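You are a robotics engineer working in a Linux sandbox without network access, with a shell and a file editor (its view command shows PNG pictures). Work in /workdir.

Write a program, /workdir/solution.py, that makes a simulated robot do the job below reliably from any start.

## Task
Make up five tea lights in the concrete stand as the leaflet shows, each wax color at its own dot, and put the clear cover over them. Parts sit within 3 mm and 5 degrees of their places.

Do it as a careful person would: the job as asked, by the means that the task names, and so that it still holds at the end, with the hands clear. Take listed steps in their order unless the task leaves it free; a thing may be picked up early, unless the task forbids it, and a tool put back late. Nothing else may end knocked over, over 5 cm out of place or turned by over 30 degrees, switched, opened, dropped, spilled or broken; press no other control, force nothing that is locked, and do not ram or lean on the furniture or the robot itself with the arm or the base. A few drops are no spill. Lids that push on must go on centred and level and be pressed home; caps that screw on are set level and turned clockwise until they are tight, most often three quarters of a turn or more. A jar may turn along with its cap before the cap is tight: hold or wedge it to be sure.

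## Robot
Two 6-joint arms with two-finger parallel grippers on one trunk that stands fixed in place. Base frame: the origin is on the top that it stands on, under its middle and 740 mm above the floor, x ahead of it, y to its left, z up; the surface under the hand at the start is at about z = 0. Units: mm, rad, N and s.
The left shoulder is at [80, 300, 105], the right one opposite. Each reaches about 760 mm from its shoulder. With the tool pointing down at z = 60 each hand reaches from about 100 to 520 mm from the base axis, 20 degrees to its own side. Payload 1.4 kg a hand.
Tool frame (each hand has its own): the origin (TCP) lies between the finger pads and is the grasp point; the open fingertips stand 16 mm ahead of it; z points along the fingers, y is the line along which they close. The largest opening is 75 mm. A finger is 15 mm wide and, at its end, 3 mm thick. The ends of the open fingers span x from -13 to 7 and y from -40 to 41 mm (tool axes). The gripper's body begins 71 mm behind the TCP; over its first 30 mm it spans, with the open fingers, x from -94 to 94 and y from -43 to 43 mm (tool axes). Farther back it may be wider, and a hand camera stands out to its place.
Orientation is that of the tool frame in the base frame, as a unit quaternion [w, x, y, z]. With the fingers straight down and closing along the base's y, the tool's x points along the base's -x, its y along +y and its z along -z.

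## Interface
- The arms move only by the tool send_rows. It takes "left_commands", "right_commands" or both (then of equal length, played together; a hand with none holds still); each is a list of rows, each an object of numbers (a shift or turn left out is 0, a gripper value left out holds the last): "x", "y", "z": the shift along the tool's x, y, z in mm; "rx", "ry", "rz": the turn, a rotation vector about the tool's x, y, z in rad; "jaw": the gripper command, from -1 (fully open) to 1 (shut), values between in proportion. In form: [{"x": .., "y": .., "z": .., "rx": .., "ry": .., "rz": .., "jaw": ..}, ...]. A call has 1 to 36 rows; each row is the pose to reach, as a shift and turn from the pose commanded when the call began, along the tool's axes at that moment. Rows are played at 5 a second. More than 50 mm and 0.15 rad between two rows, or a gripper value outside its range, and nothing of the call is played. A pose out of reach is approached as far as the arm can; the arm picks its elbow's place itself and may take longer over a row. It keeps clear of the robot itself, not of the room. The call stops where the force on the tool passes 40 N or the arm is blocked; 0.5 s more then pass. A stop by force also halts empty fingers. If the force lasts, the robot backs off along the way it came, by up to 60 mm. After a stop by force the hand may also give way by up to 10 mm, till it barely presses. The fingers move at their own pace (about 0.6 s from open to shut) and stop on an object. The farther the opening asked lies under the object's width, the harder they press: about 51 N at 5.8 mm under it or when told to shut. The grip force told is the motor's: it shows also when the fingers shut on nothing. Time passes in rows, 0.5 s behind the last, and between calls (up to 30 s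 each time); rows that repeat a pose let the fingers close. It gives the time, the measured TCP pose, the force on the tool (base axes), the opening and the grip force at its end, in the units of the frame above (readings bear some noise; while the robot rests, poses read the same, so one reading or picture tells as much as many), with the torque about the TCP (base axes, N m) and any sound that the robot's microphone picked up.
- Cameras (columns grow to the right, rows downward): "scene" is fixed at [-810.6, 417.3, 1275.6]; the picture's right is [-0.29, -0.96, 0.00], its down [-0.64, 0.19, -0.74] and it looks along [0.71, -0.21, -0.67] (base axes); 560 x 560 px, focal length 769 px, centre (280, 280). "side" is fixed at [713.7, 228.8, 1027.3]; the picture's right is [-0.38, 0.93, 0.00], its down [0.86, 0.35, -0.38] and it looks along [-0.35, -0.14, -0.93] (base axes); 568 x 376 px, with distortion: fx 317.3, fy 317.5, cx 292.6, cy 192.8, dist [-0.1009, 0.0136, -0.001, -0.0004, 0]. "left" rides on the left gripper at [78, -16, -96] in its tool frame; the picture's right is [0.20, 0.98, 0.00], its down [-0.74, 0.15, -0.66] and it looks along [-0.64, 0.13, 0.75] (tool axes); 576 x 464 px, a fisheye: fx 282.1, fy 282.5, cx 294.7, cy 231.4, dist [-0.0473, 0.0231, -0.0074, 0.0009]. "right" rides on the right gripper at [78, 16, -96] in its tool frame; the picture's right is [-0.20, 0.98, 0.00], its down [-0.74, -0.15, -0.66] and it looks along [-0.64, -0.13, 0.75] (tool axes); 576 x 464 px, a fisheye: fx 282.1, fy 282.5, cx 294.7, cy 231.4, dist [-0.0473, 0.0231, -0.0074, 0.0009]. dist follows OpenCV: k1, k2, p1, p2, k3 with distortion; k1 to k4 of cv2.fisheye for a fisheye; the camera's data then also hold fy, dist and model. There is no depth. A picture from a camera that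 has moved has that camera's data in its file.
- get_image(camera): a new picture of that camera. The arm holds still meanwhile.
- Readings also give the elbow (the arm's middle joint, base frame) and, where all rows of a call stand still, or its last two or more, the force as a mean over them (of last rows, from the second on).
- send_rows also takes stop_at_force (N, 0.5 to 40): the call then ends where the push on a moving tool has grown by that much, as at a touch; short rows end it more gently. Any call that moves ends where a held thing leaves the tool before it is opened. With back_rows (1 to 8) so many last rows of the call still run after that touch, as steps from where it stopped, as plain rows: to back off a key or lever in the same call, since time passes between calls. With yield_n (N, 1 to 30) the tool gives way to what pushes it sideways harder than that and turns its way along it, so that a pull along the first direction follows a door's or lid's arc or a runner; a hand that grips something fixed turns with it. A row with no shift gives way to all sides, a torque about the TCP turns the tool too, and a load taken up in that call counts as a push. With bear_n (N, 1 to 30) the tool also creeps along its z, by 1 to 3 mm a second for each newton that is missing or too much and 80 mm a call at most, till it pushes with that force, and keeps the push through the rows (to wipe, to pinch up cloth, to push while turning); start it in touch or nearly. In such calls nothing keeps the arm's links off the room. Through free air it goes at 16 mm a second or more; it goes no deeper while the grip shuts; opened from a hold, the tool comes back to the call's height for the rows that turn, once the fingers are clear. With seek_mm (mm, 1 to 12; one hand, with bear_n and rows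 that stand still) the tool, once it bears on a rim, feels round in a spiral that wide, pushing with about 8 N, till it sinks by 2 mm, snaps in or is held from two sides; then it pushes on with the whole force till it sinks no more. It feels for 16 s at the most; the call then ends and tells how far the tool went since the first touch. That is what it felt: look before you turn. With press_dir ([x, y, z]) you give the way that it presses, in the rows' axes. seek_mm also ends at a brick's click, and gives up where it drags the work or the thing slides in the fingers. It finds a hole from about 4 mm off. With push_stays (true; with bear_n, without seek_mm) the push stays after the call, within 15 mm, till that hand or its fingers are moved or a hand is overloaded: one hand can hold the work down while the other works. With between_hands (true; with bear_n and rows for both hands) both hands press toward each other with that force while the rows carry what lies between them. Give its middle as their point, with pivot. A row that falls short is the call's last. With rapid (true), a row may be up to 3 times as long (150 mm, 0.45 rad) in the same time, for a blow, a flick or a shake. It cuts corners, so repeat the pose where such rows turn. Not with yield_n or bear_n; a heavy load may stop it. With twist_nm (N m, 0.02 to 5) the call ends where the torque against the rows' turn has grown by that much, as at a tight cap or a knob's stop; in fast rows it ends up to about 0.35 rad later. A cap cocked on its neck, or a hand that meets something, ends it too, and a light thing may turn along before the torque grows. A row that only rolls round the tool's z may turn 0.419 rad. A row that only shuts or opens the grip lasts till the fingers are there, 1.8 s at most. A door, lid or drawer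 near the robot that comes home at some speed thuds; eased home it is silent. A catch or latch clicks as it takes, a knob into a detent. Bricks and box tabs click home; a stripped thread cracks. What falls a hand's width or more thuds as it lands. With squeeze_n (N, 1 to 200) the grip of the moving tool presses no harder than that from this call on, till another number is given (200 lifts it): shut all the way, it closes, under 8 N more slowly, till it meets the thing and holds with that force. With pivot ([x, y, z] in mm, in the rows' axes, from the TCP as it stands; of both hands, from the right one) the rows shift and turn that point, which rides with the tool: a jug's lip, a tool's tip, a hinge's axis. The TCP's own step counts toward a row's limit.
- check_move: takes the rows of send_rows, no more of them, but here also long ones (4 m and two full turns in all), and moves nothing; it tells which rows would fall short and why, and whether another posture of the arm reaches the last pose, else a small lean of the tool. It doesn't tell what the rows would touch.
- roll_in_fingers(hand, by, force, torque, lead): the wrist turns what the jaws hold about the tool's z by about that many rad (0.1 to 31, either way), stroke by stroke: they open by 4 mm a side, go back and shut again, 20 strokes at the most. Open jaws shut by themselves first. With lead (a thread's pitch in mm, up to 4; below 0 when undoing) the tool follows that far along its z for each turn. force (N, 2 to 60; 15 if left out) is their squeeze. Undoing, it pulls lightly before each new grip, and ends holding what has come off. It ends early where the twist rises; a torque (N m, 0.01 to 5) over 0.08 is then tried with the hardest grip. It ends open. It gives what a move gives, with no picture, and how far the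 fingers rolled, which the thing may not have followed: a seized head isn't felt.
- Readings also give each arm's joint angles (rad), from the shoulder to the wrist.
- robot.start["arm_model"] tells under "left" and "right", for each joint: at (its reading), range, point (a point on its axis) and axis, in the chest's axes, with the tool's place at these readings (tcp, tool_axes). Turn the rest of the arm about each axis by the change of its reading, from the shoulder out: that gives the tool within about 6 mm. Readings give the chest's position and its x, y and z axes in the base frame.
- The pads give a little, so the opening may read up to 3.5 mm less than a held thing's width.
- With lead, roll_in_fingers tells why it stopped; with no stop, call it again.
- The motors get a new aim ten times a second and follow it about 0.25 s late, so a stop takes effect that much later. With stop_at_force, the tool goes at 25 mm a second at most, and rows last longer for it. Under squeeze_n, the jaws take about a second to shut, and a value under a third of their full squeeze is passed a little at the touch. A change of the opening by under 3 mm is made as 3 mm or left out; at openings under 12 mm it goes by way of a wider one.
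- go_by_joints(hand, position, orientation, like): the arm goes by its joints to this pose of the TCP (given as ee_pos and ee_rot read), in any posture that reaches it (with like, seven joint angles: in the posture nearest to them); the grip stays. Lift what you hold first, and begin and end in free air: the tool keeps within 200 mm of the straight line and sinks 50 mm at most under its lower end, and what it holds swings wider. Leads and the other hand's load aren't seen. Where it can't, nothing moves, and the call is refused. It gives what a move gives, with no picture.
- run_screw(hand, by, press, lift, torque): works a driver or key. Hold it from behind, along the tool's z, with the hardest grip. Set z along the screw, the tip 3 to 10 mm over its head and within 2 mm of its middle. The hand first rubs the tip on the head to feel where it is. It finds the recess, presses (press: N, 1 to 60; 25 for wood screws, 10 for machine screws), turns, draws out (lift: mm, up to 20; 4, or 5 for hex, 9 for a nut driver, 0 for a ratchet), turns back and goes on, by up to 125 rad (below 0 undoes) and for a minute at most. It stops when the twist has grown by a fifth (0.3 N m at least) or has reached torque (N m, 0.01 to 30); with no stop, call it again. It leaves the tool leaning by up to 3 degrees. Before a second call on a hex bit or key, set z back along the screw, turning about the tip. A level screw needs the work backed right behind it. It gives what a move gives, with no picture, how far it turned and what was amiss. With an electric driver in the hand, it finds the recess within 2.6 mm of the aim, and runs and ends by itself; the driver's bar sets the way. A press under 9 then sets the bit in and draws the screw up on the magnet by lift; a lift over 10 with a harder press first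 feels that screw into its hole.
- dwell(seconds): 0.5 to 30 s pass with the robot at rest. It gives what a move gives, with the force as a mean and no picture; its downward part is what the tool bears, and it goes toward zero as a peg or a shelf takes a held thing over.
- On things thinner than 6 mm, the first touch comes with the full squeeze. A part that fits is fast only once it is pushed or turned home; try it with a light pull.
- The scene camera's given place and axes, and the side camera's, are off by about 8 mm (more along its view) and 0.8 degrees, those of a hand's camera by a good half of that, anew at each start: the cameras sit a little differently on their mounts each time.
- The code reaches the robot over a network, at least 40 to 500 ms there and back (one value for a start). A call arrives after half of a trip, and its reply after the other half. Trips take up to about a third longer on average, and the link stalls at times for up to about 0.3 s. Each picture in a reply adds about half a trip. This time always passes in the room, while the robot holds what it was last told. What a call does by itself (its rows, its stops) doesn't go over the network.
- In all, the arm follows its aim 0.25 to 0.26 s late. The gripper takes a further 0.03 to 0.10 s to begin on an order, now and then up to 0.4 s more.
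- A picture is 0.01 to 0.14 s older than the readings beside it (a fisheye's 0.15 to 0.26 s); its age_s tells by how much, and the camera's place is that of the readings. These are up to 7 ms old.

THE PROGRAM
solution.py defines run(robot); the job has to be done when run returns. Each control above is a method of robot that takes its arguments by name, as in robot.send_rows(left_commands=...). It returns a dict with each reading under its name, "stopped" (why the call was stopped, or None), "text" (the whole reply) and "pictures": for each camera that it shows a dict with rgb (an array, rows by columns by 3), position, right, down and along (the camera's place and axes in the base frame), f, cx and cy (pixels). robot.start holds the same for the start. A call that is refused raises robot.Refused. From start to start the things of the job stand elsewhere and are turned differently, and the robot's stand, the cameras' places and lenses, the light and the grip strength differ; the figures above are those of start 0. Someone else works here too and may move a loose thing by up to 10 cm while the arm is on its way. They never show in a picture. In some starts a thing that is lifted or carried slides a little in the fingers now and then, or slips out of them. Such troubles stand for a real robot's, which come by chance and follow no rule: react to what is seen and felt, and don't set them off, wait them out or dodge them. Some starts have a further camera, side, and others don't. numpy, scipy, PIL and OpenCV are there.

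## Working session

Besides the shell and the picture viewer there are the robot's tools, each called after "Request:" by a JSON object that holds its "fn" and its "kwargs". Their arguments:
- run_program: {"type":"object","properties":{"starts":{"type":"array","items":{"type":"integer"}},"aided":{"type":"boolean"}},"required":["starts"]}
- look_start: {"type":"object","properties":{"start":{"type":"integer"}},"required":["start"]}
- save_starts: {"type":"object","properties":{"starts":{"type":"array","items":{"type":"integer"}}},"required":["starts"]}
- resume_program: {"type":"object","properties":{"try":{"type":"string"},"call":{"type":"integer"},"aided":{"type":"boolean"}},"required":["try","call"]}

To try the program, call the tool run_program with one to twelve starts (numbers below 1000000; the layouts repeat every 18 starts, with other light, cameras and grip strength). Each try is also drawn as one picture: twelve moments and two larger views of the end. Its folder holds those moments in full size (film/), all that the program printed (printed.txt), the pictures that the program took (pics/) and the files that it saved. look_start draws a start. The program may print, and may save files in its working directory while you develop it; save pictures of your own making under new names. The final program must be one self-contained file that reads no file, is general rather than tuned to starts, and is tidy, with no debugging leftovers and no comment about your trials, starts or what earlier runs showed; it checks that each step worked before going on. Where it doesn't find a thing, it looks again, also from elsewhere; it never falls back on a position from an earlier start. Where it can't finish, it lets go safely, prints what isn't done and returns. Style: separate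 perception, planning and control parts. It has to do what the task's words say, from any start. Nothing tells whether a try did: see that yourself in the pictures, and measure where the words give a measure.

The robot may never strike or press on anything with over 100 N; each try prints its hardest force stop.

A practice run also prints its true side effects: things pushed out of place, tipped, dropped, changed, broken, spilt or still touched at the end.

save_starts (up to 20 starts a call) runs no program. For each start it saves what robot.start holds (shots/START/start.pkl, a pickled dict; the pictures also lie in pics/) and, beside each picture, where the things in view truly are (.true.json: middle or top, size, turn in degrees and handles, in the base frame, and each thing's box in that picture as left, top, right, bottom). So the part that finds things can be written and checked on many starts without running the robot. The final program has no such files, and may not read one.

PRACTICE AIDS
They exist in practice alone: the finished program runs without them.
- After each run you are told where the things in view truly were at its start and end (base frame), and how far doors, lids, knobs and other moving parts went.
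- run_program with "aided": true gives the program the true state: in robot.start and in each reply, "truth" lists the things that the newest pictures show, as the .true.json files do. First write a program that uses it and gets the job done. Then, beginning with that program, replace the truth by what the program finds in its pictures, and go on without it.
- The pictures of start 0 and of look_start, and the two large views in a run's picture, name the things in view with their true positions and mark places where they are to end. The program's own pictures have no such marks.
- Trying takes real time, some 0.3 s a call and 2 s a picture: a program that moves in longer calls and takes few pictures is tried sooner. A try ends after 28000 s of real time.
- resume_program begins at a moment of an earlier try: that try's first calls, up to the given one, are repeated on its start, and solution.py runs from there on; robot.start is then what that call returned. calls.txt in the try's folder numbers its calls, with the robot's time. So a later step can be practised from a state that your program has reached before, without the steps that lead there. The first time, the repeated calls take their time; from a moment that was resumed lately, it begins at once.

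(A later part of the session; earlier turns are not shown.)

```bash
cd /workdir && cat src/s5_scene.py
```

```text
from s4_estimate import *  # dev
# ======================================================================================
# Perception, part 5: the map of the table
# ======================================================================================

LAYERS = ("cup", "wick", "wax")  # what goes into each pocket, in this order
FOUND, ABSENT, UNCLEAR = "found", "absent", "unclear"
GONE = 2  # so many looks in a row must lack a thing
ROUND_FREEDOM = [5.0, 5.0, 2.0, 0.004, 0.004, 0.001]
LONG_FREEDOM = [5.0, 5.0, 5.0, 0.03, 0.03, 0.05]
CELLS = grid(np.arange(-100.0, 860.0, 25.0), np.arange(-700.0, 760.0, 25.0), [0.0])[:, :, 0]


@dataclass
class Shot:
    """A hand camera's view, with the posture that it was taken in."""
    hand: str
    q: np.ndarray
    slack: float
    view: View


class Scene:
    """What is known of the things on the table, and of the parts in the stand."""

    def __init__(self, start, estimate):
        self.estimate = estimate
        self.things = []
        self.lights = [[] for _ in POCKETS]  # the parts in each pocket, from the bottom up
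        self.dots = np.zeros((len(POCKETS), len(HUES)))  # votes for the colour of each pocket's dot
        self.carried, self.covered = None, False
        self.open_view, self.busy_view = {}, {}  # what each camera can see, with its hand open or holding a part
        for hand in HANDS:
            picture, tool = start["pictures"][hand], estimate.tool(hand)
            estimate.sight(hand, None, fit_fingers(View(picture, estimate.camera(hand)), tool, start[hand + "_opening"]))
            self.open_view[hand], self.busy_view[hand] = (View(picture, estimate.camera(hand)) for _ in range(2))
            self.open_view[hand].hide_gripper(estimate.tool(hand), FULL_OPENING)
            self.busy_view[hand].hide_spheres(estimate.tool(hand)([[0.0, 0.0, FINGERTIP]]), [28.0])
            for opening in (0.0, 35.0):
                self.busy_view[hand].hide_gripper(estimate.tool(hand), opening)
        overviews = {name: self._masked(picture, name if name in HANDS else None, FULL_OPENING)
                     for name, picture in start["pictures"].items()}
        self.leaflet = None
        self.place_leaflet(list(overviews.values()))
        self.looks, self.grey_looks = np.zeros(CELLS.shape[:2]), np.zeros(CELLS.shape[:2])
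        self.table = self._table_cells(overviews["scene"])

    def _table_cells(self, view):
        """The cells in reach that an overview doesn't show to be off the table."""
        view.hide_leaflet(self.leaflet, 10.0)
        maybe = (~view.shows(CELLS) | is_grey(view, CELLS, 0.3)).astype(np.uint8)
        in_reach = np.min([norm(CELLS - ARM_BASE[hand]) for hand in HANDS], 0) < 800.0
        beside = self.leaflet.local(CELLS)
        return (cv2.dilate(maybe, np.ones((3, 3))) > 0) & in_reach & (leaflet_distance(beside) > 0.0) & (beside[..., 1] < 130.0)

    def place_leaflet(self, views):
        robot = np.vstack([robot_spheres(hand, self.estimate.joints(hand))[0] for hand in HANDS])
        self.leaflet = find_leaflet(views, robot, self.leaflet)

    def _masked(self, picture, carrier, opening):
        view = View(picture, self.estimate.camera(carrier) if carrier else Camera(picture))
        view.hide_spheres(*mast_spheres())
        for hand in HANDS:
            if hand == carrier:
                view.hide_gripper(self.estimate.tool(hand), opening)
                view.hide_spheres(*column_spheres(hand))
            else:
                centres, radii = robot_spheres(hand, self.estimate.joints(hand))
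                view.hide_spheres(centres, radii + 8.0)
        return view

    def shot(self, hand, picture, opening):
        view = self._masked(picture, hand, opening)
        view.hide_leaflet(self.leaflet, 8.0)
        return Shot(hand, self.estimate.q[hand], self.estimate.slack[hand], view)

    # ---- what the map tells

    def of_kind(self, kind):
        """The things of a kind on the table, save those that are missed at their places."""
        return [thing for thing in self.things if thing.kind == kind and thing.misses < GONE]

    def one(self, kind):
        return next(iter(self.of_kind(kind)), None)

    @property
    def filled(self):
        return [len(parts) for parts in self.lights]

    @property
    def seated(self):
        return [part for parts in self.lights for part in parts]

    def lacking(self, kind):
        """How many more things of a kind there should be on the table."""
        wanted = sum(level <= LAYERS.index(kind) for level in self.filled) if kind in LAYERS else 1
        return wanted - len(self.of_kind(kind)) - (self.carried is not None and self.carried.kind == kind)

    def pocket(self, pocket):
        """Where the next part goes: the middle of the pocket, or of the cup in it."""
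        parts = self.lights[pocket]
        return at_height(parts[0].place if parts else self.one("stand").pose([POCKETS[pocket], 0.0, 0.0]), 0.0)

    def pockets_for(self, thing):
        """The pockets that are ready for a part; a wax blank has only the one with its colour."""
        pockets = [pocket for pocket, level in enumerate(self.filled) if level <= LAYERS.index(thing.kind)]
        if thing.kind == "wax":
            blanks = [thing] + [blank for blank in self.of_kind("wax") if blank is not thing]
            likeness = unit(np.array([blank.votes for blank in blanks])) @ unit(self.dots[pockets]).T
            pockets = [pockets[k] for row, k in zip(*linear_sum_assignment(-likeness)) if row == 0 and likeness[0, k] > 0.3]
        return [pocket for pocket in pockets if self.filled[pocket] == LAYERS.index(thing.kind)]

    def solids(self, without=()):
        """Upright cylinders (x, y, top, radius) and boxes (pose, top) that stand for all but some things."""
        things = [thing for thing in self.things + self.seated if thing not in without]
        cylinders = [(*(thing.place + HEIGHT[thing.kind] * UP), 2.5 if thing.kind == "wick" else RADIUS[thing.kind] + 0.6)
                     for thing in things if thing.kind in RADIUS]
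        return np.reshape(cylinders, (-1, 4)), [(thing.pose, HEIGHT[thing.kind]) for thing in things if thing.kind not in RADIUS]

    def room(self, place, without=None):
        """Distance of a place from the nearest known thing."""
        distances = [leaflet_distance(self.leaflet.local(place)) + 10.0, norm(place[:2]) - 45.0]
        for thing in self.things:
            local = thing.pose.local(place)[:2]
            if thing is not without and thing.misses < GONE:
                distances.append(norm(local) - RADIUS[thing.kind] if thing.kind in RADIUS else box_distance(np.abs(local) - OUTLINE))
        return min(distances)

    def bare_places(self):
        """Places with bare table all round."""
        bare = cv2.erode((self.grey_looks > 0.6 * self.looks).astype(np.uint8), np.ones((3, 3))) > 0
        return [place for place in CELLS[bare] if all(bearing(hand, place)[1] > 170.0 for hand in HANDS)]

    # ---- what the hands change

    def take(self, thing):
        self.things.remove(thing)
        self.carried = thing

    def put(self, pose):
        """The carried thing now stands on the table."""
        self.estimate.loosen(self.carried, 3.0, pose)
        self.things.append(self.carried)
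        self.carried = None

    def seat(self, pocket):
        """The carried part now sits in a pocket."""
        part = self.estimate.add(self.carried.kind, Pose(self.one("stand").pose.local(self.pocket(pocket))), 1.0)
        part.stand, self.carried = self.one("stand"), None
        self.lights[pocket].append(part)
        self.estimate.loosen(part.stand, 0.3)
        return part

    # ---- what the pictures tell

    def outline(self, kind, pose, eye, thing=None):
        """The edges of a thing at a pose that other things leave in sight, and their share of them all."""
        local_eye, seated = pose.local(eye), thing is not None and thing.stand is not None
        if kind in RADIUS:
            whole = part_outline(kind, local_eye, seated)
        else:
            whole = stand_outline(local_eye, self.filled) if kind == "stand" else cover_outline(local_eye)
        hiding = [(other.place + HEIGHT[other.kind] * UP, RADIUS[other.kind])
                  for other in self.of_kind("cup") + self.of_kind("wax") if other is not thing]
        if kind != "stand" and not seated and self.one("stand"):
            hiding += [(self.one("stand").pose([along, 0.0, 32.0 if self.seated else 18.0]), 27.0)
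                       for along in np.linspace(-100.0, 100.0, 9)]
        part = unhidden(whole, local_eye, [(*pose.local(top), radius) for top, radius in hiding])
        return part, len(part) / max(len(whole), 1)

    def match(self, view, kind, pose, reach, thing=None):
        """Fits a thing within `reach` of a pose. Returns the verdict and the fit."""
        eye = view.camera.pose.p
        distance, height = norm(eye - pose.p), eye[2] - pose.p[2]
        steep_enough = height > distance * (0.25 if distance < 200.0 else 0.4 if kind in RADIUS else 0.3)
        if distance > (240.0 if pose.p[2] else 380.0 if kind == "wick" else 480.0) or not steep_enough:
            return UNCLEAR, None
        least = 0.45 if kind in RADIUS and thing else 0.55 if kind in RADIUS else 0.14 if thing and distance < 220.0 else 0.3
        outline, share = self.outline(kind, pose, eye, thing)
        if len(outline) < 8 or share * view.shows(pose(outline.points)).mean() < least:
            return UNCLEAR, None
        if kind in RADIUS:
            found = fit(view, outline, search(view, outline, pose, reach), ROUND_FREEDOM)
        else:
            pose = search(view, outline, pose, reach, reach / 250.0)
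            found = fit(view, self.outline(kind, pose, eye, thing)[0], pose, LONG_FREEDOM, (4.0, 3.0, 2.0, 1.5))
        found.seen *= share
        if found.seen > least and self._bears_out(view, kind, found, thing is not None):
            mistakable = kind == "stand" and reach > 12.0 and self._ends_there(view, found.pose) < 0.45
            return UNCLEAR if mistakable else FOUND, found
        plain = found.seen > (0.85 if kind in RADIUS else 0.5) and distance < 300.0 and height > 0.55 * distance
        return ABSENT if plain and found.support < (0.45 if kind in ("cup", "stand") else 0.55) else UNCLEAR, found

    def _ends_there(self, view, pose):
        """How much better the stand's ends fit than they would a pocket farther out, where much else fits as well."""
        margins = []
        for end in (-1.0, 1.0):
            fits = []
            for tried in (pose, pose @ Pose(end * POCKETS[3] * heading(0.0))):
                outline = stand_outline(tried.local(view.camera.pose.p), self.filled)
                fits.append(fit(view, outline[end * outline.points[:, 0] > 74.0], tried, [0.5] * 3 + [0.001] * 3, (2.0,)))
            if min(found.seen for found in fits) > 0.35:
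                margins.append(fits[0].support - fits[1].support)
        return min(margins, default=0.0)

    @staticmethod
    def _bears_out(view, kind, found, expected):
        if kind == "wick":
            stem = stem_contrast(view, found.pose)
            return found.support > 0.75 and (stem is None or stem > 0.06)
        if kind in RADIUS and not expected:
            return found.support > 0.7 and colour_votes(view, found.pose(HEIGHT[kind] * UP), 10.0)[1] == (kind == "wax")
        if kind in RADIUS:
            return found.support > (0.55 if kind == "cup" else 0.7)
        return found.support > (0.6 if kind == "stand" else 0.7) and len(found.outline) > (30 if kind == "stand" else 25)

    def track(self, shot, thing):
        """Looks for a thing at its place, and takes in what is seen."""
        view, estimate = shot.view, self.estimate
        view.camera = estimate.camera(shot.hand)
        scale = norm(view.camera.pose.p - thing.place) / view.camera.focal[0]
        reach = np.clip(3.5 * scale * estimate.doubt(shot.hand, thing) + 2.0, 4.0, 20.0)
        verdict, found = self.match(view, thing.kind, thing.pose, reach, thing)
        if verdict == FOUND and not self._take_in(shot, thing, found):
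            verdict = UNCLEAR
            if found.support > 0.75 and found.seen > 0.4 and not thing.stand:
                estimate.loosen(thing, 3.0)
                verdict = FOUND if self._take_in(shot, thing, found) else UNCLEAR
        thing.misses += verdict == ABSENT
        return verdict

    def _take_in(self, shot, thing, found):
        view = shot.view
        if not self.estimate.sight(shot.hand, thing, found, 0.5 if thing.kind in ("cup", "cover") or thing.stand else 0.25):
            return False
        view.camera = self.estimate.camera(shot.hand)
        thing.hits += found.support * (200.0 / norm(view.camera.pose.p - thing.place)) ** 2
        thing.misses = 0
        if thing.kind == "wax":
            thing.votes += colour_votes(view, thing.place + HEIGHT["wax"] * UP, 10.0)[0]
        for pocket, level in enumerate(self.filled if thing.kind == "stand" else []):
            if not level:
                self.dots[pocket] += colour_votes(view, thing.pose([POCKETS[pocket], 0.0, FLOOR]), 5.0)[0]
        return True

    def _enter(self, kind, pose, spread=40.0):
        """Puts a thing on the map. It is taken for the nearest one of its kind that is missed, if there is one."""
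        missed = [thing for thing in self.things if thing.kind == kind and thing.misses >= GONE]
        if not missed:
            self.things.append(self.estimate.add(kind, pose, spread))
            return self.things[-1]
        thing = min(missed, key=lambda thing: norm(thing.place - pose.p))
        self.estimate.loosen(thing, spread, pose)
        thing.votes, thing.hits, thing.misses = 0.0 * thing.votes, 0.0, 0
        return thing

    def discover(self, shot, kind):
        """Adds the things of a kind that a shot shows and the map lacks."""
        view = shot.view
        view.camera = self.estimate.camera(shot.hand)
        if kind == "stand":
            pose, score = stand_place(view)
            for old in [thing for thing in self.things if thing.kind == kind]:
                pose = on_table(*pose.p[:2], old.pose.yaw + wrap(pose.yaw - old.pose.yaw, np.pi))
            verdict, found = self.match(view, kind, pose, 14.0) if score > (0.5 if self.seated else 0.7) else (UNCLEAR, None)
            if verdict == FOUND and found.support > 0.78:
                self._take_in(shot, self._enter(kind, found.pose), found)
            return
        for place in wax_places(view) if kind == "wax" else ring_places(view, kind):
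            near = norm(place - view.camera.pose.p) < 400.0 and self.table[norm(CELLS - place) < 30.0].any()
            if near and self.room(place, self.one("cover")) > RADIUS[kind] / 2:
                verdict, found = self.match(view, kind, Pose(place), 6.0 if kind == "wax" else 2.0)
                if verdict == FOUND:
                    self._take_in(shot, self._enter(kind, found.pose), found)

    def replay(self, shots):
        """Goes through shots with each arm's posture recalled, and then returns to the present ones."""
        estimate = self.estimate
        present = {hand: (estimate.q[hand], estimate.slack[hand]) for hand in HANDS}
        for shot in shots:
            estimate.recall(shot.hand, shot.q, shot.slack)
            yield shot
            shot.view.shed()
        for hand in HANDS:
            estimate.recall(hand, *present[hand])

    def update(self, shot):
        """Tracks all things in a shot, the easiest first. Returns the verdict on each."""
        order = ("stand", "wax", "wick", "cup", "cover")
        verdicts = {thing: self.track(shot, thing) for thing in sorted(self.things, key=lambda thing: order.index(thing.kind))}
        if self.one("stand"):
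            verdicts.update({part: self.track(shot, part) for part in self.seated if part.kind != "wick"})
        return verdicts

    def observe(self, shot):
        """Tracks what is on the map and adds what it lacks. Returns the verdict on each thing."""
        verdicts = self.update(shot)
        for kind in ("stand", *LAYERS):
            if self.lacking(kind) > 0 and (kind == "stand" or self.one("stand")):
                self.discover(shot, kind)
        return verdicts

    def survey(self, shots):
        """Fills the map from shots. Stand and wax, which can't be mistaken, first settle the arms' errors."""
        for kinds in (("stand",), ("wax",), ("cup", "wick")):
            kinds = [kind for kind in kinds if self.lacking(kind) > 0]
            for shot in self.replay(shots if kinds else []):
                self.update(shot)
                for kind in kinds:
                    if kind != "stand" or self.lacking(kind):
                        self.discover(shot, kind)
        if self.lacking("cover"):
            pose, score = cover_place([shot.view for shot in shots], np.array([380.0, 80.0, 0.0]), 520.0)
            if score > 0.3:
                self._enter("cover", pose, 6.0)
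        tally = Counter()
        for shot in self.replay(shots):
            for thing, verdict in self.update(shot).items():
                tally[thing] += (verdict == FOUND) - (verdict == ABSENT)
            shown = shows_well(shot.view, shot.view.camera, CELLS)
            self.looks += shown
            self.grey_looks += shown & is_grey(shot.view, CELLS, 0.55)
        self.things = [thing for thing in self.things if tally[thing] >= 0 or thing.kind == "stand"]
        for kind in LAYERS:
            for thing in sorted(self.of_kind(kind), key=lambda thing: thing.hits)[:max(-self.lacking(kind), 0)]:
                self.things.remove(thing)
```

```bash
cd /workdir && cat src/s6_planning.py src/s6_transfers.py
```

```text
from s5_sight import *  # dev
# ======================================================================================
# Planning, part 1: clearances, routes and viewpoints
# ======================================================================================

TRAVEL_GAP = 12.0
UNREACHABLE = -1000.0


def other(hand):
    return HANDS[1 - HANDS.index(hand)]


def sphere_gaps(centres, radii, others, other_radii):
    """The least gap between each batch entry's spheres and some other spheres."""
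    squares = (centres**2).sum(-1)[..., None] + (others**2).sum(-1) - 2.0 * centres @ others.T
    return ((np.sqrt(np.maximum(squares, 0.0)) - other_radii).min(-1) - radii).min(-1)


def fixture_gaps(leaflet, centres, radii):
    """The least gap between each batch entry's spheres and the table, the leaflet, the wall behind it and the mast."""
    beside = leaflet.local(centres)
    wall = LEAFLET[2, 1] + 25.0 - beside[..., 1] - 0.08 * np.abs(beside[..., 0])
    gaps = np.min([centres[..., 2], leaflet_distance(beside) - 8.0, wall], 0) - radii
    return np.minimum(gaps.min(-1), sphere_gaps(centres, radii, *mast_spheres()))


def stance(hand, angle, out, height, pitch=0.0, roll=0.0):
    """A TCP pose by its bearing from the arm's base, its lean outward and its roll."""
    return Pose(ARM_BASE[hand] + out * heading(angle) + height * UP, tool_axes(angle, pitch) @ turn(2, roll))


@cache
def rest_pose(leaflet, hand):
    """A folded posture that leaves the middle of the table to the other arm."""
    outward = 1.0 if hand == "left" else -1.0
    poses = [stance(hand, outward * angle, 200.0, 170.0, 0.12) for angle in np.arange(0.9, -1.0, -0.05)]
    return max(poses, key=lambda pose: min(fixture_gaps(leaflet, *robot_spheres(hand, inverse(hand, pose), column=False)), 25.0))


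class Space:
    """What one arm has to keep clear of, with the opening and the load (spheres) that it has.

    The other arm is taken to be where it is, or at rest if the move is planned `ahead`.
    """

    def __init__(self, scene, hand, opening, load=None, without=(), ahead=False):
        self.scene, self.hand = scene, hand
        self.cylinders, self.boxes = scene.solids(without)
        q = inverse(other(hand), rest_pose(scene.leaflet, other(hand))) if ahead else scene.estimate.joints(other(hand))
        self.other_arm = robot_spheres(other(hand), q)
        self.centres, self.radii = gripper_spheres(hand, opening)
        if load is not None:
            self.centres, self.radii = np.vstack([self.centres, load[0]]), np.r_[self.radii, load[1]]

    def angles(self, poses):
        return self.scene.estimate.angles_for(self.hand, poses)

    def gaps(self, poses):
        """The least room left at each of a batch of TCP poses."""
        q = self.angles(poses)
        gaps, reached = np.full(len(q), UNREACHABLE), joint_margin(q) > 0.0
        if reached.any():
            gaps[reached] = self._gaps(poses[reached], q[reached])
        return gaps

    def _gaps(self, poses, q):
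        arm, arm_radii = arm_spheres(self.hand, q)
        gripper = self.centres @ poses.R.transpose(0, 2, 1) + poses.p[:, None]
        centres, radii = np.concatenate([arm, gripper], 1), np.r_[arm_radii, self.radii]
        gaps = [gripper[..., 2]]
        for x, y, top, radius in self.cylinders:
            gaps.append(box_distance(np.stack([norm(gripper[..., :2] - [x, y]) - radius, gripper[..., 2] - top], -1)))
        for pose, top in self.boxes:
            gaps.append(box_distance(np.abs(pose.local(gripper)) - [*OUTLINE, top]))
        own = norm(gripper[:, :, None] - arm[:, None, :8]) - arm_radii[:8] - self.radii[:, None]
        return np.min([(np.min(gaps, 0) - self.radii).min(1), fixture_gaps(self.scene.leaflet, centres, radii),
                       sphere_gaps(centres, radii, *self.other_arm) - 22.0, own.min((1, 2)),
                       sphere_gaps(gripper, self.radii, *column_spheres(self.hand)) - 3.0], 0)


def sweep(hand, start, goal, step):
    """Poses that lead from start to goal round the arm's base, each within a row of the last."""
    (turn_from, out_from), (turn_to, out_to) = bearing(hand, start.p), bearing(hand, goal.p)
    axes = turn(2, -turn_from) @ start.R
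    spin = to_rotvec(turn(2, -turn_to) @ goal.R @ axes.T)
    roll = inverse(hand, goal)[5] - inverse(hand, start)[5]
    if abs(roll) > 0.8 * np.pi and (spin @ axes[:, 2]) * roll < 0:
        spin -= 2 * np.pi * unit(spin)
    swing = turn_to - turn_from
    length = norm(np.array([swing * max(out_from, out_to), out_to - out_from, goal.p[2] - start.p[2]]))
    count = int(max(length / step, (abs(swing) + norm(spin)) / 0.135)) + 1
    poses = []
    for share in np.arange(1, count + 1) / count:
        angle = turn_from + share * swing
        place = ARM_BASE[hand] + (out_from + share * (out_to - out_from)) * heading(angle)
        height = start.p[2] + share * (goal.p[2] - start.p[2])
        poses.append(Pose(at_height(place, height), turn(2, angle) @ from_rotvec(share * spin) @ axes))
    return poses


def leant(space, pose):
    """The pose, leant outward as far as the joints need."""
    if joint_margin(space.angles(pose)) > 0.0:
        return pose
    across = heading(bearing(space.hand, pose.p)[0] - np.pi / 2)
    poses = batch([Pose(pose.p, from_rotvec(lean * across) @ pose.R) for lean in np.arange(0.0, 0.8, 0.02)])
    return poses[np.argmax(joint_margin(space.angles(poses)) > 0.005)]


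def route(space, start, goal, step=30.0):
    """Poses of a clear way from start to goal, as low and direct as there is one, or None."""
    hand = space.hand

    def stop_over(pose, height, reach):
        angle, out = bearing(hand, pose.p)
        return leant(space, Pose(at_height(ARM_BASE[hand] + min(out, reach) * heading(angle), height), pose.R))

    ends = np.maximum(space.gaps(batch([start, goal])), -60.0)
    if ends[1] < -6.0:
        return None
    top = max(start.p[2], goal.p[2])
    best, best_spare = None, -TRAVEL_GAP / 2
    for rise, reach in [(None, None), *itertools.product((0.0, 20.0, 50.0, 100.0, 170.0), (np.inf, 500.0, 380.0, 260.0))]:
        stops = [] if rise is None else [stop_over(pose, top + rise, reach) for pose in (start, goal)]
        poses = [leant(space, pose) for origin, stop in itertools.pairwise([start, *stops, goal])
                 if norm(origin.step_to(stop)) > 1e-3 for pose in sweep(hand, origin, stop, step)] or [goal]
        way = batch(poses)
        needed = np.minimum(ends[0] + 0.15 * norm(way.p - start.p), ends[1] + 0.15 * norm(way.p - goal.p))
        spare = (space.gaps(way) - np.minimum(needed - 1.0, TRAVEL_GAP)).min()
        if spare >= 0.0:
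            return poses
        if spare > best_spare:
            best, best_spare = poses, spare
    return best


def viewpoints(scene, hands, interest, count):
    """For each hand, poses that show most of the cells of interest, above all those seldom seen."""
    rings = [(170.0, 110.0, -0.25), (230.0, 115.0, -0.12), (340.0, 125.0, 0.1), (430.0, 140.0, 0.27),
             (520.0, 140.0, 0.5), (600.0, 130.0, 0.72)]
    cells, worth = CELLS[interest > 0], interest[interest > 0]
    choices, shown = [], []
    for hand in hands:
        space, camera = Space(scene, hand, FULL_OPENING, ahead=True), scene.estimate.camera(hand)
        poses = batch([leant(space, stance(hand, angle, *ring, roll))
                       for ring in rings for angle in np.arange(-2.1, 2.11, 0.21) for roll in (-1.2, -0.5, 0.0, 0.5, 1.2)])
        for index in np.flatnonzero(space.gaps(poses) > 25.0):
            eye = poses[index] @ scene.estimate.seat(hand)
            halfway = scene.leaflet.local((cells + eye.p) / 2)
            choices.append((hand, poses[index]))
            shown.append(shows_well(scene.open_view[hand], camera.at(eye), cells) & (leaflet_distance(halfway) > 0.0))
    chosen = {hand: [] for hand in hands}
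    shown = np.array(shown, float)
    for _ in range(count if choices else 0):
        best = np.argmax(shown @ worth)
        if shown[best] @ worth > 0.0:
            chosen[choices[best][0]].append(choices[best][1])
            worth = worth * (1.0 - 0.65 * shown[best])
            shown[best] = 0.0
    return {hand: sorted(poses, key=lambda pose: bearing(hand, pose.p)[0]) for hand, poses in chosen.items()}
from s6_planning import *  # dev
# ======================================================================================
# Planning, part 2: how to take hold of a part and where to put it
# ======================================================================================

# A cup is pinched by its wall, as it would buckle if it were squeezed across.
WALL = 19.3
OPEN_FOR = {"cup": 17.0, "wick": 20.0, "wax": 50.0, "cover": FULL_OPENING}
RELEASE_TO = {"cup": 13.0, "wick": 13.0, "wax": 43.0, "cover": 72.0}
BITE = {"cup": 9.0, "wick": 7.0, "wax": 7.0, "cover": 20.0}  # how far below a part's top the fingertips go
DEEP_BITE = {"cup": 11.0, "wick": 14.0, "wax": 12.0}  # the same, where it goes down on the table again
RELEASE_HEIGHT = {"cup": 12.5, "wick": 12.8, "wax": 22.0, "cover": LEDGE}  # of a part's foot, in the stand
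AIM_HEIGHT = {"cup": 23.0, "wick": 24.0, "wax": 47.0, "cover": 26.0}  # where it is lined up
CARRY_HEIGHT = {"cup": 42.0, "wick": 42.0, "wax": 54.0, "cover": 52.0}  # where it comes in over the stand
YAWS = np.radians(np.arange(0.0, 360.0, 12.0))
PITCHES = np.radians(np.arange(-15.0, 50.0, 3.0))
NO_WAY = 1000.0


@dataclass
class Transfer:
    """One hand takes a part at `hold`, the TCP's pose from the part's foot."""
    hand: str
    hold: Pose
    cost: float
    spot: np.ndarray = None  # a place on the table, if the part can't go straight into the stand


def holds(kind, hand, bite, yaws=YAWS, along=0.0):
    """TCP poses relative to a part's foot, for each pitch and yaw."""
    pitch, yaw = grid(PITCHES, yaws).reshape(-1, 2).T
    axes = tool_axes(yaw, pitch)
    middle = np.stack([-2.0 + 4.0 * np.clip(pitch / 0.5, -1.0, 1.0), 0.0 * pitch, FINGERTIP - 0.4 + 0.0 * pitch], -1)
    if kind == "cup":
        middle[:, 1] = -WALL if hand == "left" else WALL
        along = -2.0 * (1.0 - pitch[:, None] / 0.37)
    return Pose((HEIGHT[kind] - bite) * UP + along * heading(yaw) - (axes @ middle[..., None])[..., 0], axes)


def far_holds(toward):
    """TCP poses that reach farthest: one finger over a cup's near rim, the other outside under it.

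    The cup tips up into the pads as they close.
    """
    pitch, yaw, roll = grid(np.radians(np.arange(30.0, 67.0, 2.0)), toward + np.linspace(-0.3, 0.3, 7), [-1.0, 1.0]).reshape(-1, 3).T
    axes = tool_axes(yaw, pitch) @ turn(2, roll * np.pi / 2)
    middle = np.stack([-2.0 + 0.0 * pitch, 0.0 * pitch, FINGERTIP - 5.5 * np.cos(pitch)], -1)
    wall = (HEIGHT["cup"] - 5.5) * UP - (WALL - 0.5) * heading(yaw)
    return Pose(wall - (axes @ middle[..., None])[..., 0], axes)


def turned(hold, yaws):
    return Pose(turn(2, yaws) @ hold.p, turn(2, yaws) @ hold.R)


def backed_off(poses, distance):
    """Poses drawn back, halfway between along the fingers and straight up."""
    return poses.shifted(distance * unit(UP - poses.R[..., 2]))


def load_spheres(kind, pose):
    """Spheres that cover a part with its foot at `pose` in the tool frame."""
    if kind == "cover":
        centres, radius = grid(np.linspace(-112.0, 112.0, 12), [-15.0, 15.0], [15.0, 28.0]).reshape(-1, 3), 17.0
    elif kind == "wick":
        centres, radius = np.vstack([circle(3.0 * UP, 4.0, BRIGHT, 4).points, 12.0 * UP]), 4.0
    else:
        centres, radius = circle(HEIGHT[kind] / 2 * UP, RADIUS[kind] - 10.0, BRIGHT, 6).points, 12.0
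    return pose(centres), np.full(len(centres), radius)


def pose_costs(space, stages, least_gap=1.5):
    """How awkward a move through the stages is, for each entry of the batches."""
    gaps = np.min([space.gaps(poses) for poses in stages], 0)
    q = np.array([space.angles(poses) for poses in stages])
    strain = np.maximum(0.1 - joint_margin(q), 0.0).max(0) * 8.0 + np.maximum(0.7 - q[..., 2], 0.0).max(0) * 3.0
    return np.where(gaps > least_gap, 0.3 * np.maximum(7.0 - gaps, 0.0) + strain + 0.1 * np.abs(q[0, :, 5]), NO_WAY)


def table_costs(scene, hand, thing, place, hold):
    """Costs of taking a part from a place on the table, or of putting it there."""
    space = Space(scene, hand, OPEN_FOR[thing.kind], without=[thing], ahead=True)
    return pose_costs(space, [backed_off(hold.shifted(place), distance) for distance in (0.0, 15.0, 32.0)])


def blindness(scene, hand, poses):
    """How little of the stand the hand's camera sees past its fingers and their load, at each TCP pose."""
    marks = scene.one("stand").pose(grid(np.linspace(-120.0, 120.0, 11), [-24.0, 24.0], [HEIGHT["stand"]]).reshape(-1, 3))
    local = scene.estimate.seat(hand).local((marks - poses.p[:, None]) @ poses.R)
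    view = scene.busy_view[hand]
    shown = (view.colours(view.camera.pixels(local), view.clear) > 0) * np.minimum(130.0 / norm(local), 1.0) ** 2
    return np.maximum(1.0 - shown.sum(1) / 8.0, 0.0)


def pocket_costs(scene, hand, kind, pocket, hold):
    space = Space(scene, hand, RELEASE_TO[kind], without=scene.lights[pocket], ahead=True)
    heights = (RELEASE_HEIGHT[kind], AIM_HEIGHT[kind], max(AIM_HEIGHT[kind], 36.0))
    stages = [hold.shifted(scene.pocket(pocket) + height * UP) for height in heights]
    return pose_costs(space, stages) + 3.0 * blindness(scene, hand, stages[1])


def cover_costs(scene, hand, hold):
    space = Space(scene, hand, FULL_OPENING, without=scene.of_kind("cover"), ahead=True)
    return pose_costs(space, [hold.shifted(scene.one("stand").place + height * UP) for height in (LEDGE, CARRY_HEIGHT["cover"] - 4.0)])


def join(hand, hold, take, put, pitch_cost, spot=None):
    """The cheapest transfer, given the costs of taking and of putting by pitch and yaw."""
    take, put = take.reshape(len(PITCHES), -1), put.reshape(len(PITCHES), -1)
    costs = take.min(1) + put.min(1) + pitch_cost * np.abs(PITCHES + 0.05)
    best = costs.argmin()
    return Transfer(hand, hold[best * take.shape[1] + take[best].argmin()], costs[best], spot)


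def cheapest(transfers):
    return min(transfers, key=lambda transfer: transfer.cost)


def free_spots(scene, thing, hands):
    """Free places on the table in easy reach of the hands, the best first."""
    spots = np.reshape([place for place in scene.bare_places() if norm(place - thing.place) > 40.0], (-1, 3))
    room = np.array([scene.room(spot, thing) for spot in spots])
    stretch = np.max([np.abs(norm(spots - ARM_BASE[hand]) - 330.0) for hand in hands], 0)
    costs = np.maximum(75.0 - room, 0.0) * 4.0 + np.maximum(stretch - 70.0, 0.0) * 2.0 + 0.2 * norm(spots - thing.place)
    return [spots[index] for index in np.argsort(costs) if room[index] > RADIUS[thing.kind] + 15.0]


def plan_transfer(scene, thing, pocket):
    """The best way to bring a round part to a pocket: straight, or first to a spot on the table."""
    kind = thing.kind
    hold, deep = ({hand: holds(kind, hand, bite[kind]) for hand in HANDS} for bite in (BITE, DEEP_BITE))
    puts = {hand: pocket_costs(scene, hand, kind, pocket, hold[hand]) for hand in HANDS}

    def straight(hand, place):
        return join(hand, hold[hand], table_costs(scene, hand, thing, place, hold[hand]), puts[hand], 8.0)

    best = cheapest([straight(hand, thing.place) for hand in HANDS])
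    putter = min(HANDS, key=lambda hand: join(hand, hold[hand], 0.0 * puts[hand], puts[hand], 8.0).cost)
    for hand in HANDS if best.cost > 5.0 else ():
        take = table_costs(scene, hand, thing, thing.place, deep[hand])
        far = far_holds(bearing(hand, thing.place)[0])
        stretch = table_costs(scene, hand, thing, thing.place, far) + 6.0 * (1.0 + far.R[:, 2, 2]) + NO_WAY * (kind != "cup")
        for spot in free_spots(scene, thing, {hand, putter})[:4] if min(*take, *stretch) < NO_WAY else []:
            first = cheapest([join(hand, deep[hand], take, table_costs(scene, hand, thing, spot, deep[hand]), 1.0, spot),
                              Transfer(hand, far[np.argmin(stretch)], np.min(stretch) + 3.0, spot)])
            first.cost += 2.5 + straight(putter, spot).cost
            best = cheapest([best, first])
    return best if best.cost < NO_WAY else None


def plan_cover(scene, cover):
    """The best way to bring the cover over the stand, held as near its middle as can be."""
    ends, transfers = np.array([0.0, np.pi]), []
    for hand, along in itertools.product(HANDS, (0.0, -12.0, 12.0, -25.0, 25.0, -45.0, 45.0)):
        space = Space(scene, hand, FULL_OPENING, without=[cover], ahead=True)
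        hold, fitted = (holds("cover", hand, BITE["cover"], thing.pose.yaw + ends, along) for thing in (cover, scene.one("stand")))
        take = pose_costs(space, [hold.shifted(cover.place + rise * UP) for rise in (0.0, 8.0)])
        transfers.append(join(hand, hold, take + 0.06 * abs(along), cover_costs(scene, hand, fitted), 3.0))
    best = cheapest(transfers)
    return best if best.cost < NO_WAY else None


def plan_put(scene, hand, hold, pocket):
    """The best yaw for the carried part in its pocket, or for the cover on the stand; None if there is none."""
    if scene.carried.kind == "cover":
        yaws = scene.one("stand").pose.yaw + np.array([0.0, np.pi])
        costs = cover_costs(scene, hand, turned(hold, yaws))
    else:
        yaws, costs = YAWS, pocket_costs(scene, hand, scene.carried.kind, pocket, turned(hold, YAWS))
    return yaws[costs.argmin()] if costs.min() < NO_WAY else None


def plan_set_down(scene, hand, hold, spot=None):
    """A pose on the table for the carried part: at a spot, else at another free one or where it came from."""
    thing = scene.carried
    spots = [] if thing.kind == "cover" else [spot] * (spot is not None) + free_spots(scene, thing, [hand])[:12]
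    for place in spots:
        costs = table_costs(scene, hand, thing, place, turned(hold, YAWS))
        if costs.min() < NO_WAY and scene.room(place) > RADIUS[thing.kind] + 10.0:
            return on_table(*place[:2], YAWS[costs.argmin()])
    return thing.pose
```

```bash
cd /workdir && cat src/s7_control.py src/s8_hand.py
```

```text
from s6_transfers import *  # dev
# ======================================================================================
# Control, part 1: one arm's moves and grip
# ======================================================================================

# Friction leaves each joint up to 0.01 rad off its aim. A small shake that dies away lets it slip home.
SHAKE = np.array([0.008, 0.014, 0.0, 0.0, 0.012, 0.01])
FADE = np.r_[np.arange(1.3, 0.15, -0.1) * np.tile([1.0, -1.0], 6), 0.0]
SETTLING = np.array([0.5, 0.5, 0.5, 0.003, 0.003, 0.003])  # how near its aim the TCP then comes to rest
SAGGING = np.array([0.3, 0.3, 1.2, 0.002, 0.002, 0.002])  # by how much that rest may differ in another posture


class Setback(Exception):
    """A step didn't work."""


def read_pose(reply, hand):
    w, x, y, z = reply[hand + "_ee_rot"]
    return Pose(reply[hand + "_ee_pos"], Rotation.from_quat([x, y, z, w]).as_matrix())


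def shake_at(hand, q, sideways):
    """Amplitudes of the shake; those of shoulder, elbow and wrist pitch leave the TCP in its place."""
    origins, _ = link_frames(hand, q)
    levers = (origins[-1] - np.array(origins[:3])) @ turn(2, q[0])
    still = np.cross(levers[:, 0], levers[:, 2])
    amplitudes = SHAKE * sideways
    amplitudes[1:4] = np.clip(SHAKE[1] * still / still[0], -0.035, 0.035)
    return amplitudes


class Arm:
    """Moves one hand to true poses, through the estimate of its errors."""

    def __init__(self, robot, hand, estimate):
        self.robot, self.hand, self.estimate = robot, hand, estimate
        self.reply = robot.start
        self.aim, self.doubt = self.reading, (8.0 * SETTLING) ** 2  # the pose last commanded, and its variances

    @property
    def reading(self):
        return read_pose(self.reply, self.hand)

    @property
    def tool(self):
        return self.estimate.tool(self.hand)

    @property
    def opening(self):
        return max(self.reply[self.hand + "_opening"], 0.0)

    @property
    def gripping(self):
        return self.reply[self.hand + "_gripper_force"] > 3.0

    def play(self, aims, opening=None, **options):
        """Sends poses, in the readings' terms, as rows. Returns why the call was stopped, if it was."""
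        for first in range(0, len(aims), 36):
            rows = []
            for aim in aims[first:first + 36]:
                step = self.aim.inverse() @ aim
                rows.append(dict(zip(("x", "y", "z", "rx", "ry", "rz"), np.r_[step.p, to_rotvec(step.R)].tolist())))
                if opening is not None:
                    rows[-1]["jaw"] = float(1.0 - 2.0 * opening / FULL_OPENING)
            self.reply = self.robot.send_rows(**{self.hand + "_commands": rows}, **options)
            self.estimate.follow(self.hand, self.reading)
            lag = self.reading.step_to(aim)
            stopped = self.reply["stopped"] or ("it fell short" if norm(lag[:3]) > 14.0 or norm(lag[3:]) > 0.12 else None)
            if stopped:
                self.aim, self.doubt = self.reading, (8.0 * SETTLING) ** 2
                return stopped
            self.aim = aim
        return None

    def move(self, aims, opening=None):
        stopped = self.play(aims, opening)
        if stopped:
            raise Setback(f"the {self.hand} arm was stopped on its way ({stopped})")

    def travel(self, poses, opening=None):
        """Follows a route through free air."""
        aims = [self.aim]
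        for pose in poses:
            change = aims[-1].step_to(self.estimate.reading_for(self.hand, pose))
            count = int(max(norm(change[:3]) / 48.0, norm(change[3:]) / 0.145)) + 1
            aims += [aims[-1].nudged(change * (k + 1) / count) for k in range(count)]
        self.move(aims[1:] + aims[-1:], opening)
        self.doubt = np.minimum(self.doubt + SAGGING**2, np.maximum(self.doubt, (2.0 * SAGGING) ** 2))

    def glide(self, pose, sideways=True):
        """Moves straight and exactly to a pose near by, shaking the joints free of their friction.

        Returns whether it got there, rather than being held up by something under the hand.
        """
        goal = self.estimate.reading_for(self.hand, pose)
        change = self.aim.step_to(goal)
        count = int(max(norm(change[:3]) / 10.0, norm(change[3:]) / 0.05)) + 1
        way = [self.aim.nudged(change * (k + 1) / count) for k in range(count)]
        lead, way = way[:-3], way[-3:] + [goal] * len(FADE)
        amplitudes = shake_at(self.hand, inverse(self.hand, goal), sideways)
        self.move(lead + [forward(self.hand, inverse(self.hand, aim) + share * amplitudes) for aim, share in zip(way, FADE)])
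        self.estimate.shake(self.hand, sideways)
        miss = self.aim.step_to(self.reading)
        if change[2] < -3.0 and miss[2] > 2.5 + 3.0 * np.sqrt(self.doubt[2]):
            return False
        gain = self.doubt / (self.doubt + (SETTLING * (1.0 if sideways else 2.0)) ** 2)
        self.aim, self.doubt = self.aim.nudged(gain * miss), (1.0 - gain) * self.doubt + (0.25 * SETTLING) ** 2
        return True

    def grip(self, opening, squeeze=200.0, rows=2):
        """Sets the opening, or with None only reads it."""
        self.play([self.aim] * rows, opening, **({} if opening is None else {"squeeze_n": squeeze}))
        return self.opening
from s7_control import *  # dev
# ======================================================================================
# Control, part 2: one hand's skills, each checked by its camera
# ======================================================================================

TRAVEL_HEIGHT = 50.0  # nothing on the table stands this tall
SQUEEZE = {"cup": 8.0, "wick": 8.0, "wax": 8.0, "cover": 14.0}
HELD_OPENING = {"cup": (1.5, 8.0), "wick": (0.6, 3.5), "wax": (33.0, 37.5), "cover": (54.0, 60.0)}


class Hand:
    """Takes an arm to places, and picks and puts parts with it."""

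    def __init__(self, robot, name, scene):
        self.robot, self.name, self.scene = robot, name, scene
        self.arm = Arm(robot, name, scene.estimate)
        self.load = None
        self.parked = False

    @property
    def held(self):
        """The pose of the load's foot in the tool frame."""
        return self.scene.estimate.seat(self.name) @ self.load.seen

    def carrying(self, pose):
        """The tool pose that has the load's foot at a pose."""
        return pose @ self.held.inverse()

    def space(self, opening=None):
        load = load_spheres(self.load.kind, self.held) if self.load else None
        return Space(self.scene, self.name, self.arm.opening if opening is None else opening, load)

    # ---- moving

    def go(self, pose, opening=None):
        space = self.space(opening)
        way = route(space, self.arm.tool, leant(space, pose))
        if way is None:
            raise Setback(f"the {self.name} arm has no clear way")
        self.parked = False
        self.arm.travel(way, opening)

    def park(self):
        if not self.parked:
            self.go(rest_pose(self.scene.leaflet, self.name))
            self.parked = True

    def withdraw(self):
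        """Draws the fingers back and up, or their load straight up, above all things."""
        space, start = self.space(), self.arm.tool
        height = TRAVEL_HEIGHT + 3.0 - ((start @ self.held).p if self.load else start([0.0, 0.0, FINGERTIP]))[2]
        rises = np.linspace(0.0, height, int(height / 13.0) + 2)[1:] if height > 4.0 else []
        if len(rises):
            self.arm.travel([leant(space, start.shifted(rise * UP) if self.load else backed_off(start, rise)) for rise in rises])

    # ---- looking

    def shoot(self):
        picture = self.robot.get_image(camera=self.name)["pictures"][self.name]
        return self.scene.shot(self.name, picture, self.arm.opening)

    def look(self):
        """Takes a picture into the map. Returns the things that it shows at their places."""
        shot = self.shoot()
        if self.load:
            self.load.hide(shot.view)
        return {thing for thing, verdict in self.scene.observe(shot).items() if verdict == FOUND}

    def sight(self, thing):
        """Looks for a thing at its place on the map; the stand may also show by the parts in it."""
        marks = {thing, *self.scene.seated} if thing.kind == "stand" else {thing}
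        if not (marks & self.look() or marks & self.look()):
            thing.misses = GONE
        if thing.misses >= GONE:
            raise Setback(f"the {thing.kind} isn't seen where it was")

    def line_up(self, thing, goal, within, sideways=True):
        """Corrects the hand till its camera shows it at goal(), a pose that goes by the thing."""
        for attempt in range(5):
            if not self.arm.glide(leant(self.space(), goal()), sideways or attempt > 0):
                raise Setback(f"the {self.name} hand met something on its way down")
            self.sight(thing)
            if norm((self.arm.tool.p - goal().p) * [1.0, 1.0, 0.6]) < within * (1.0 + 0.2 * attempt):
                return

    # ---- picking

    def approach(self, thing, hold):
        """Brings the open fingers round a part on the table."""
        tips = hold([0.0, 0.0, FINGERTIP])[2] - abs(hold.R[2, 1]) * OPEN_FOR[thing.kind] / 2

        def above(distance):
            return backed_off(hold.shifted(thing.place), distance)

        self.go(above(TRAVEL_HEIGHT - tips), OPEN_FOR[thing.kind])
        self.sight(thing)
        self.line_up(thing, lambda: above(HEIGHT[thing.kind] + 5.0 - tips), 2.0)
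        self.line_up(thing, lambda: above(0.0), 1.2, sideways=False)

    def grasp(self, kind):
        least, most = HELD_OPENING[kind]
        if not least < self.arm.grip(0.0, SQUEEZE[kind], rows=6) < most:
            raise Setback(f"the fingers didn't close on the {kind}")

    def take_up(self, thing, pose):
        self.scene.take(thing)
        self.load = Load(thing.kind, self.scene.estimate.camera(self.name).pose.inverse() @ pose)
        self.withdraw()
        self.look()

    def pick(self, thing, hold):
        """Takes a round part from the table and lifts it."""
        self.approach(thing, hold)
        self.grasp(thing.kind)
        self.scene.estimate.loosen(thing, 2.0)
        if abs(hold.R[2, 1]) < 0.1:
            self.sight(thing)
            self.take_up(thing, on_table(*thing.place[:2]))
        else:
            foot = [-2.0, np.sign(hold.R[2, 1]) * WALL, FINGERTIP - BITE["cup"] + HEIGHT["cup"]]
            self.shoot()
            self.take_up(thing, self.arm.tool @ Pose(foot, tool_axes(0.0)))
            self.load.seen = self.load.fit(self.shoot().view, self.scene.estimate.seat(self.name), 6.0, 0.15).pose

    def pick_cover(self, cover, hold):
        """Measures the cover from beyond its corners, where its edges show, and lifts it."""
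        hold, seen = on_table(0.0, 0.0, -cover.pose.yaw) @ hold, set()
        for side in (-45.0, 45.0):
            self.go(cover.pose @ hold.shifted(turn(2, facing(hold)) @ [-85.0, side, 45.0]), FULL_OPENING)
            self.arm.glide(self.arm.tool)
            seen |= self.look()
        self.go(cover.pose @ Pose(30.0 * UP) @ hold)
        self.arm.glide(leant(self.space(), cover.pose @ Pose(24.0 * UP) @ hold))
        self.look()
        if cover not in seen or cover.misses:
            cover.misses = GONE
            raise Setback("the cover isn't seen where it was")
        self.arm.glide(cover.pose @ hold)
        self.look()
        self.grasp("cover")
        tool = self.arm.tool
        middle = cover.place + tool.R[:, 1] * ((at_height(tool.p, 0.0) - cover.place) @ tool.R[:, 1])
        self.take_up(cover, on_table(*middle[:2], cover.pose.yaw + wrap(facing(tool) - cover.pose.yaw, np.pi)))

    # ---- putting

    def release(self, opening):
        self.arm.grip(opening)
        self.load = None

    def put_down(self, pose):
        """Stands the load on the table."""
        thing = self.scene.carried
        self.go(self.carrying(pose.shifted(TRAVEL_HEIGHT * UP)))
        self.look()
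        if self.scene.room(pose.p) < RADIUS.get(thing.kind, OUTLINE[1]):
            raise Setback(f"the spot for the {thing.kind} is taken")
        self.arm.glide(self.carrying(pose.shifted(8.0 * UP)))
        self.arm.glide(self.carrying(pose.shifted(0.5 * UP)), sideways=False)
        self.release(OPEN_FOR[thing.kind])
        self.scene.put(pose)
        self.withdraw()
        self.look()

    def put_in(self, pocket, yaw):
        """Lowers a round load into a pocket of the stand and lets go of it."""
        scene, kind, stand = self.scene, self.load.kind, self.scene.one("stand")

        def over(height):
            return self.carrying(Pose(scene.pocket(pocket) + height * UP, turn(2, yaw)))

        self.go(over(CARRY_HEIGHT[kind]))
        self.sight(stand)
        self.line_up(stand, lambda: over(AIM_HEIGHT[kind]), 0.8)
        lowest = RELEASE_HEIGHT[kind]
        if kind == "wax":
            lowest = max(lowest, FLOOR + HEIGHT["cup"] + 2.0 - over(0.0)([[-7.5, 0.0, 14.7], [4.9, 0.0, 16.7]])[:, 2].min())
        self.line_up(stand, lambda: over(lowest), 0.7 if kind == "wick" else 2.0, sideways=False)
        self.release(RELEASE_TO[kind])
        part = scene.seat(pocket)
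        self.withdraw()
        if part not in self.look() and kind != "wick":
            print("unverified", kind, pocket)

    def put_cover(self, yaw):
        """Hooks one corner of the cover over the stand's block, draws it snug and lets the cover down level."""
        stand = self.scene.one("stand")

        def over(height, aside=0.0, tilt=0.0):
            frame = on_table(*stand.place[:2], yaw + wrap(stand.pose.yaw - yaw, np.pi))
            return self.carrying(frame @ Pose((aside, aside, height), turn(0, -tilt)))

        self.go(over(CARRY_HEIGHT["cover"]))
        self.sight(stand)
        self.line_up(stand, lambda: over(CARRY_HEIGHT["cover"] - 4.0), 1.5)
        self.line_up(stand, lambda: over(AIM_HEIGHT["cover"], 2.0, 0.07), 1.0)
        self.arm.glide(over(13.0, 2.0, 0.07), sideways=False)
        self.look()
        self.arm.glide(over(12.0, -1.5, 0.07))
        self.look()
        self.arm.glide(over(7.0, -1.0))
        self.look()
        self.release(RELEASE_TO["cover"])
        self.scene.carried, self.scene.covered = None, True
        self.withdraw()
        self.look()

    def recover(self):
        """After a setback: lets go of what hasn't been lifted, gives up a load that is lost, and gets clear."""
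        if self.load:
            least, most = HELD_OPENING[self.load.kind]
            if not least < self.arm.grip(None) < most:
                thing = self.scene.carried
                self.scene.put((self.arm.tool @ self.held))
                thing.misses, self.load = GONE, None
        elif self.arm.tool.p[2] < TRAVEL_HEIGHT + FINGERTIP:
            self.arm.grip(min(self.arm.opening + 12.0, FULL_OPENING) if self.arm.gripping else None)
        self.withdraw()
```

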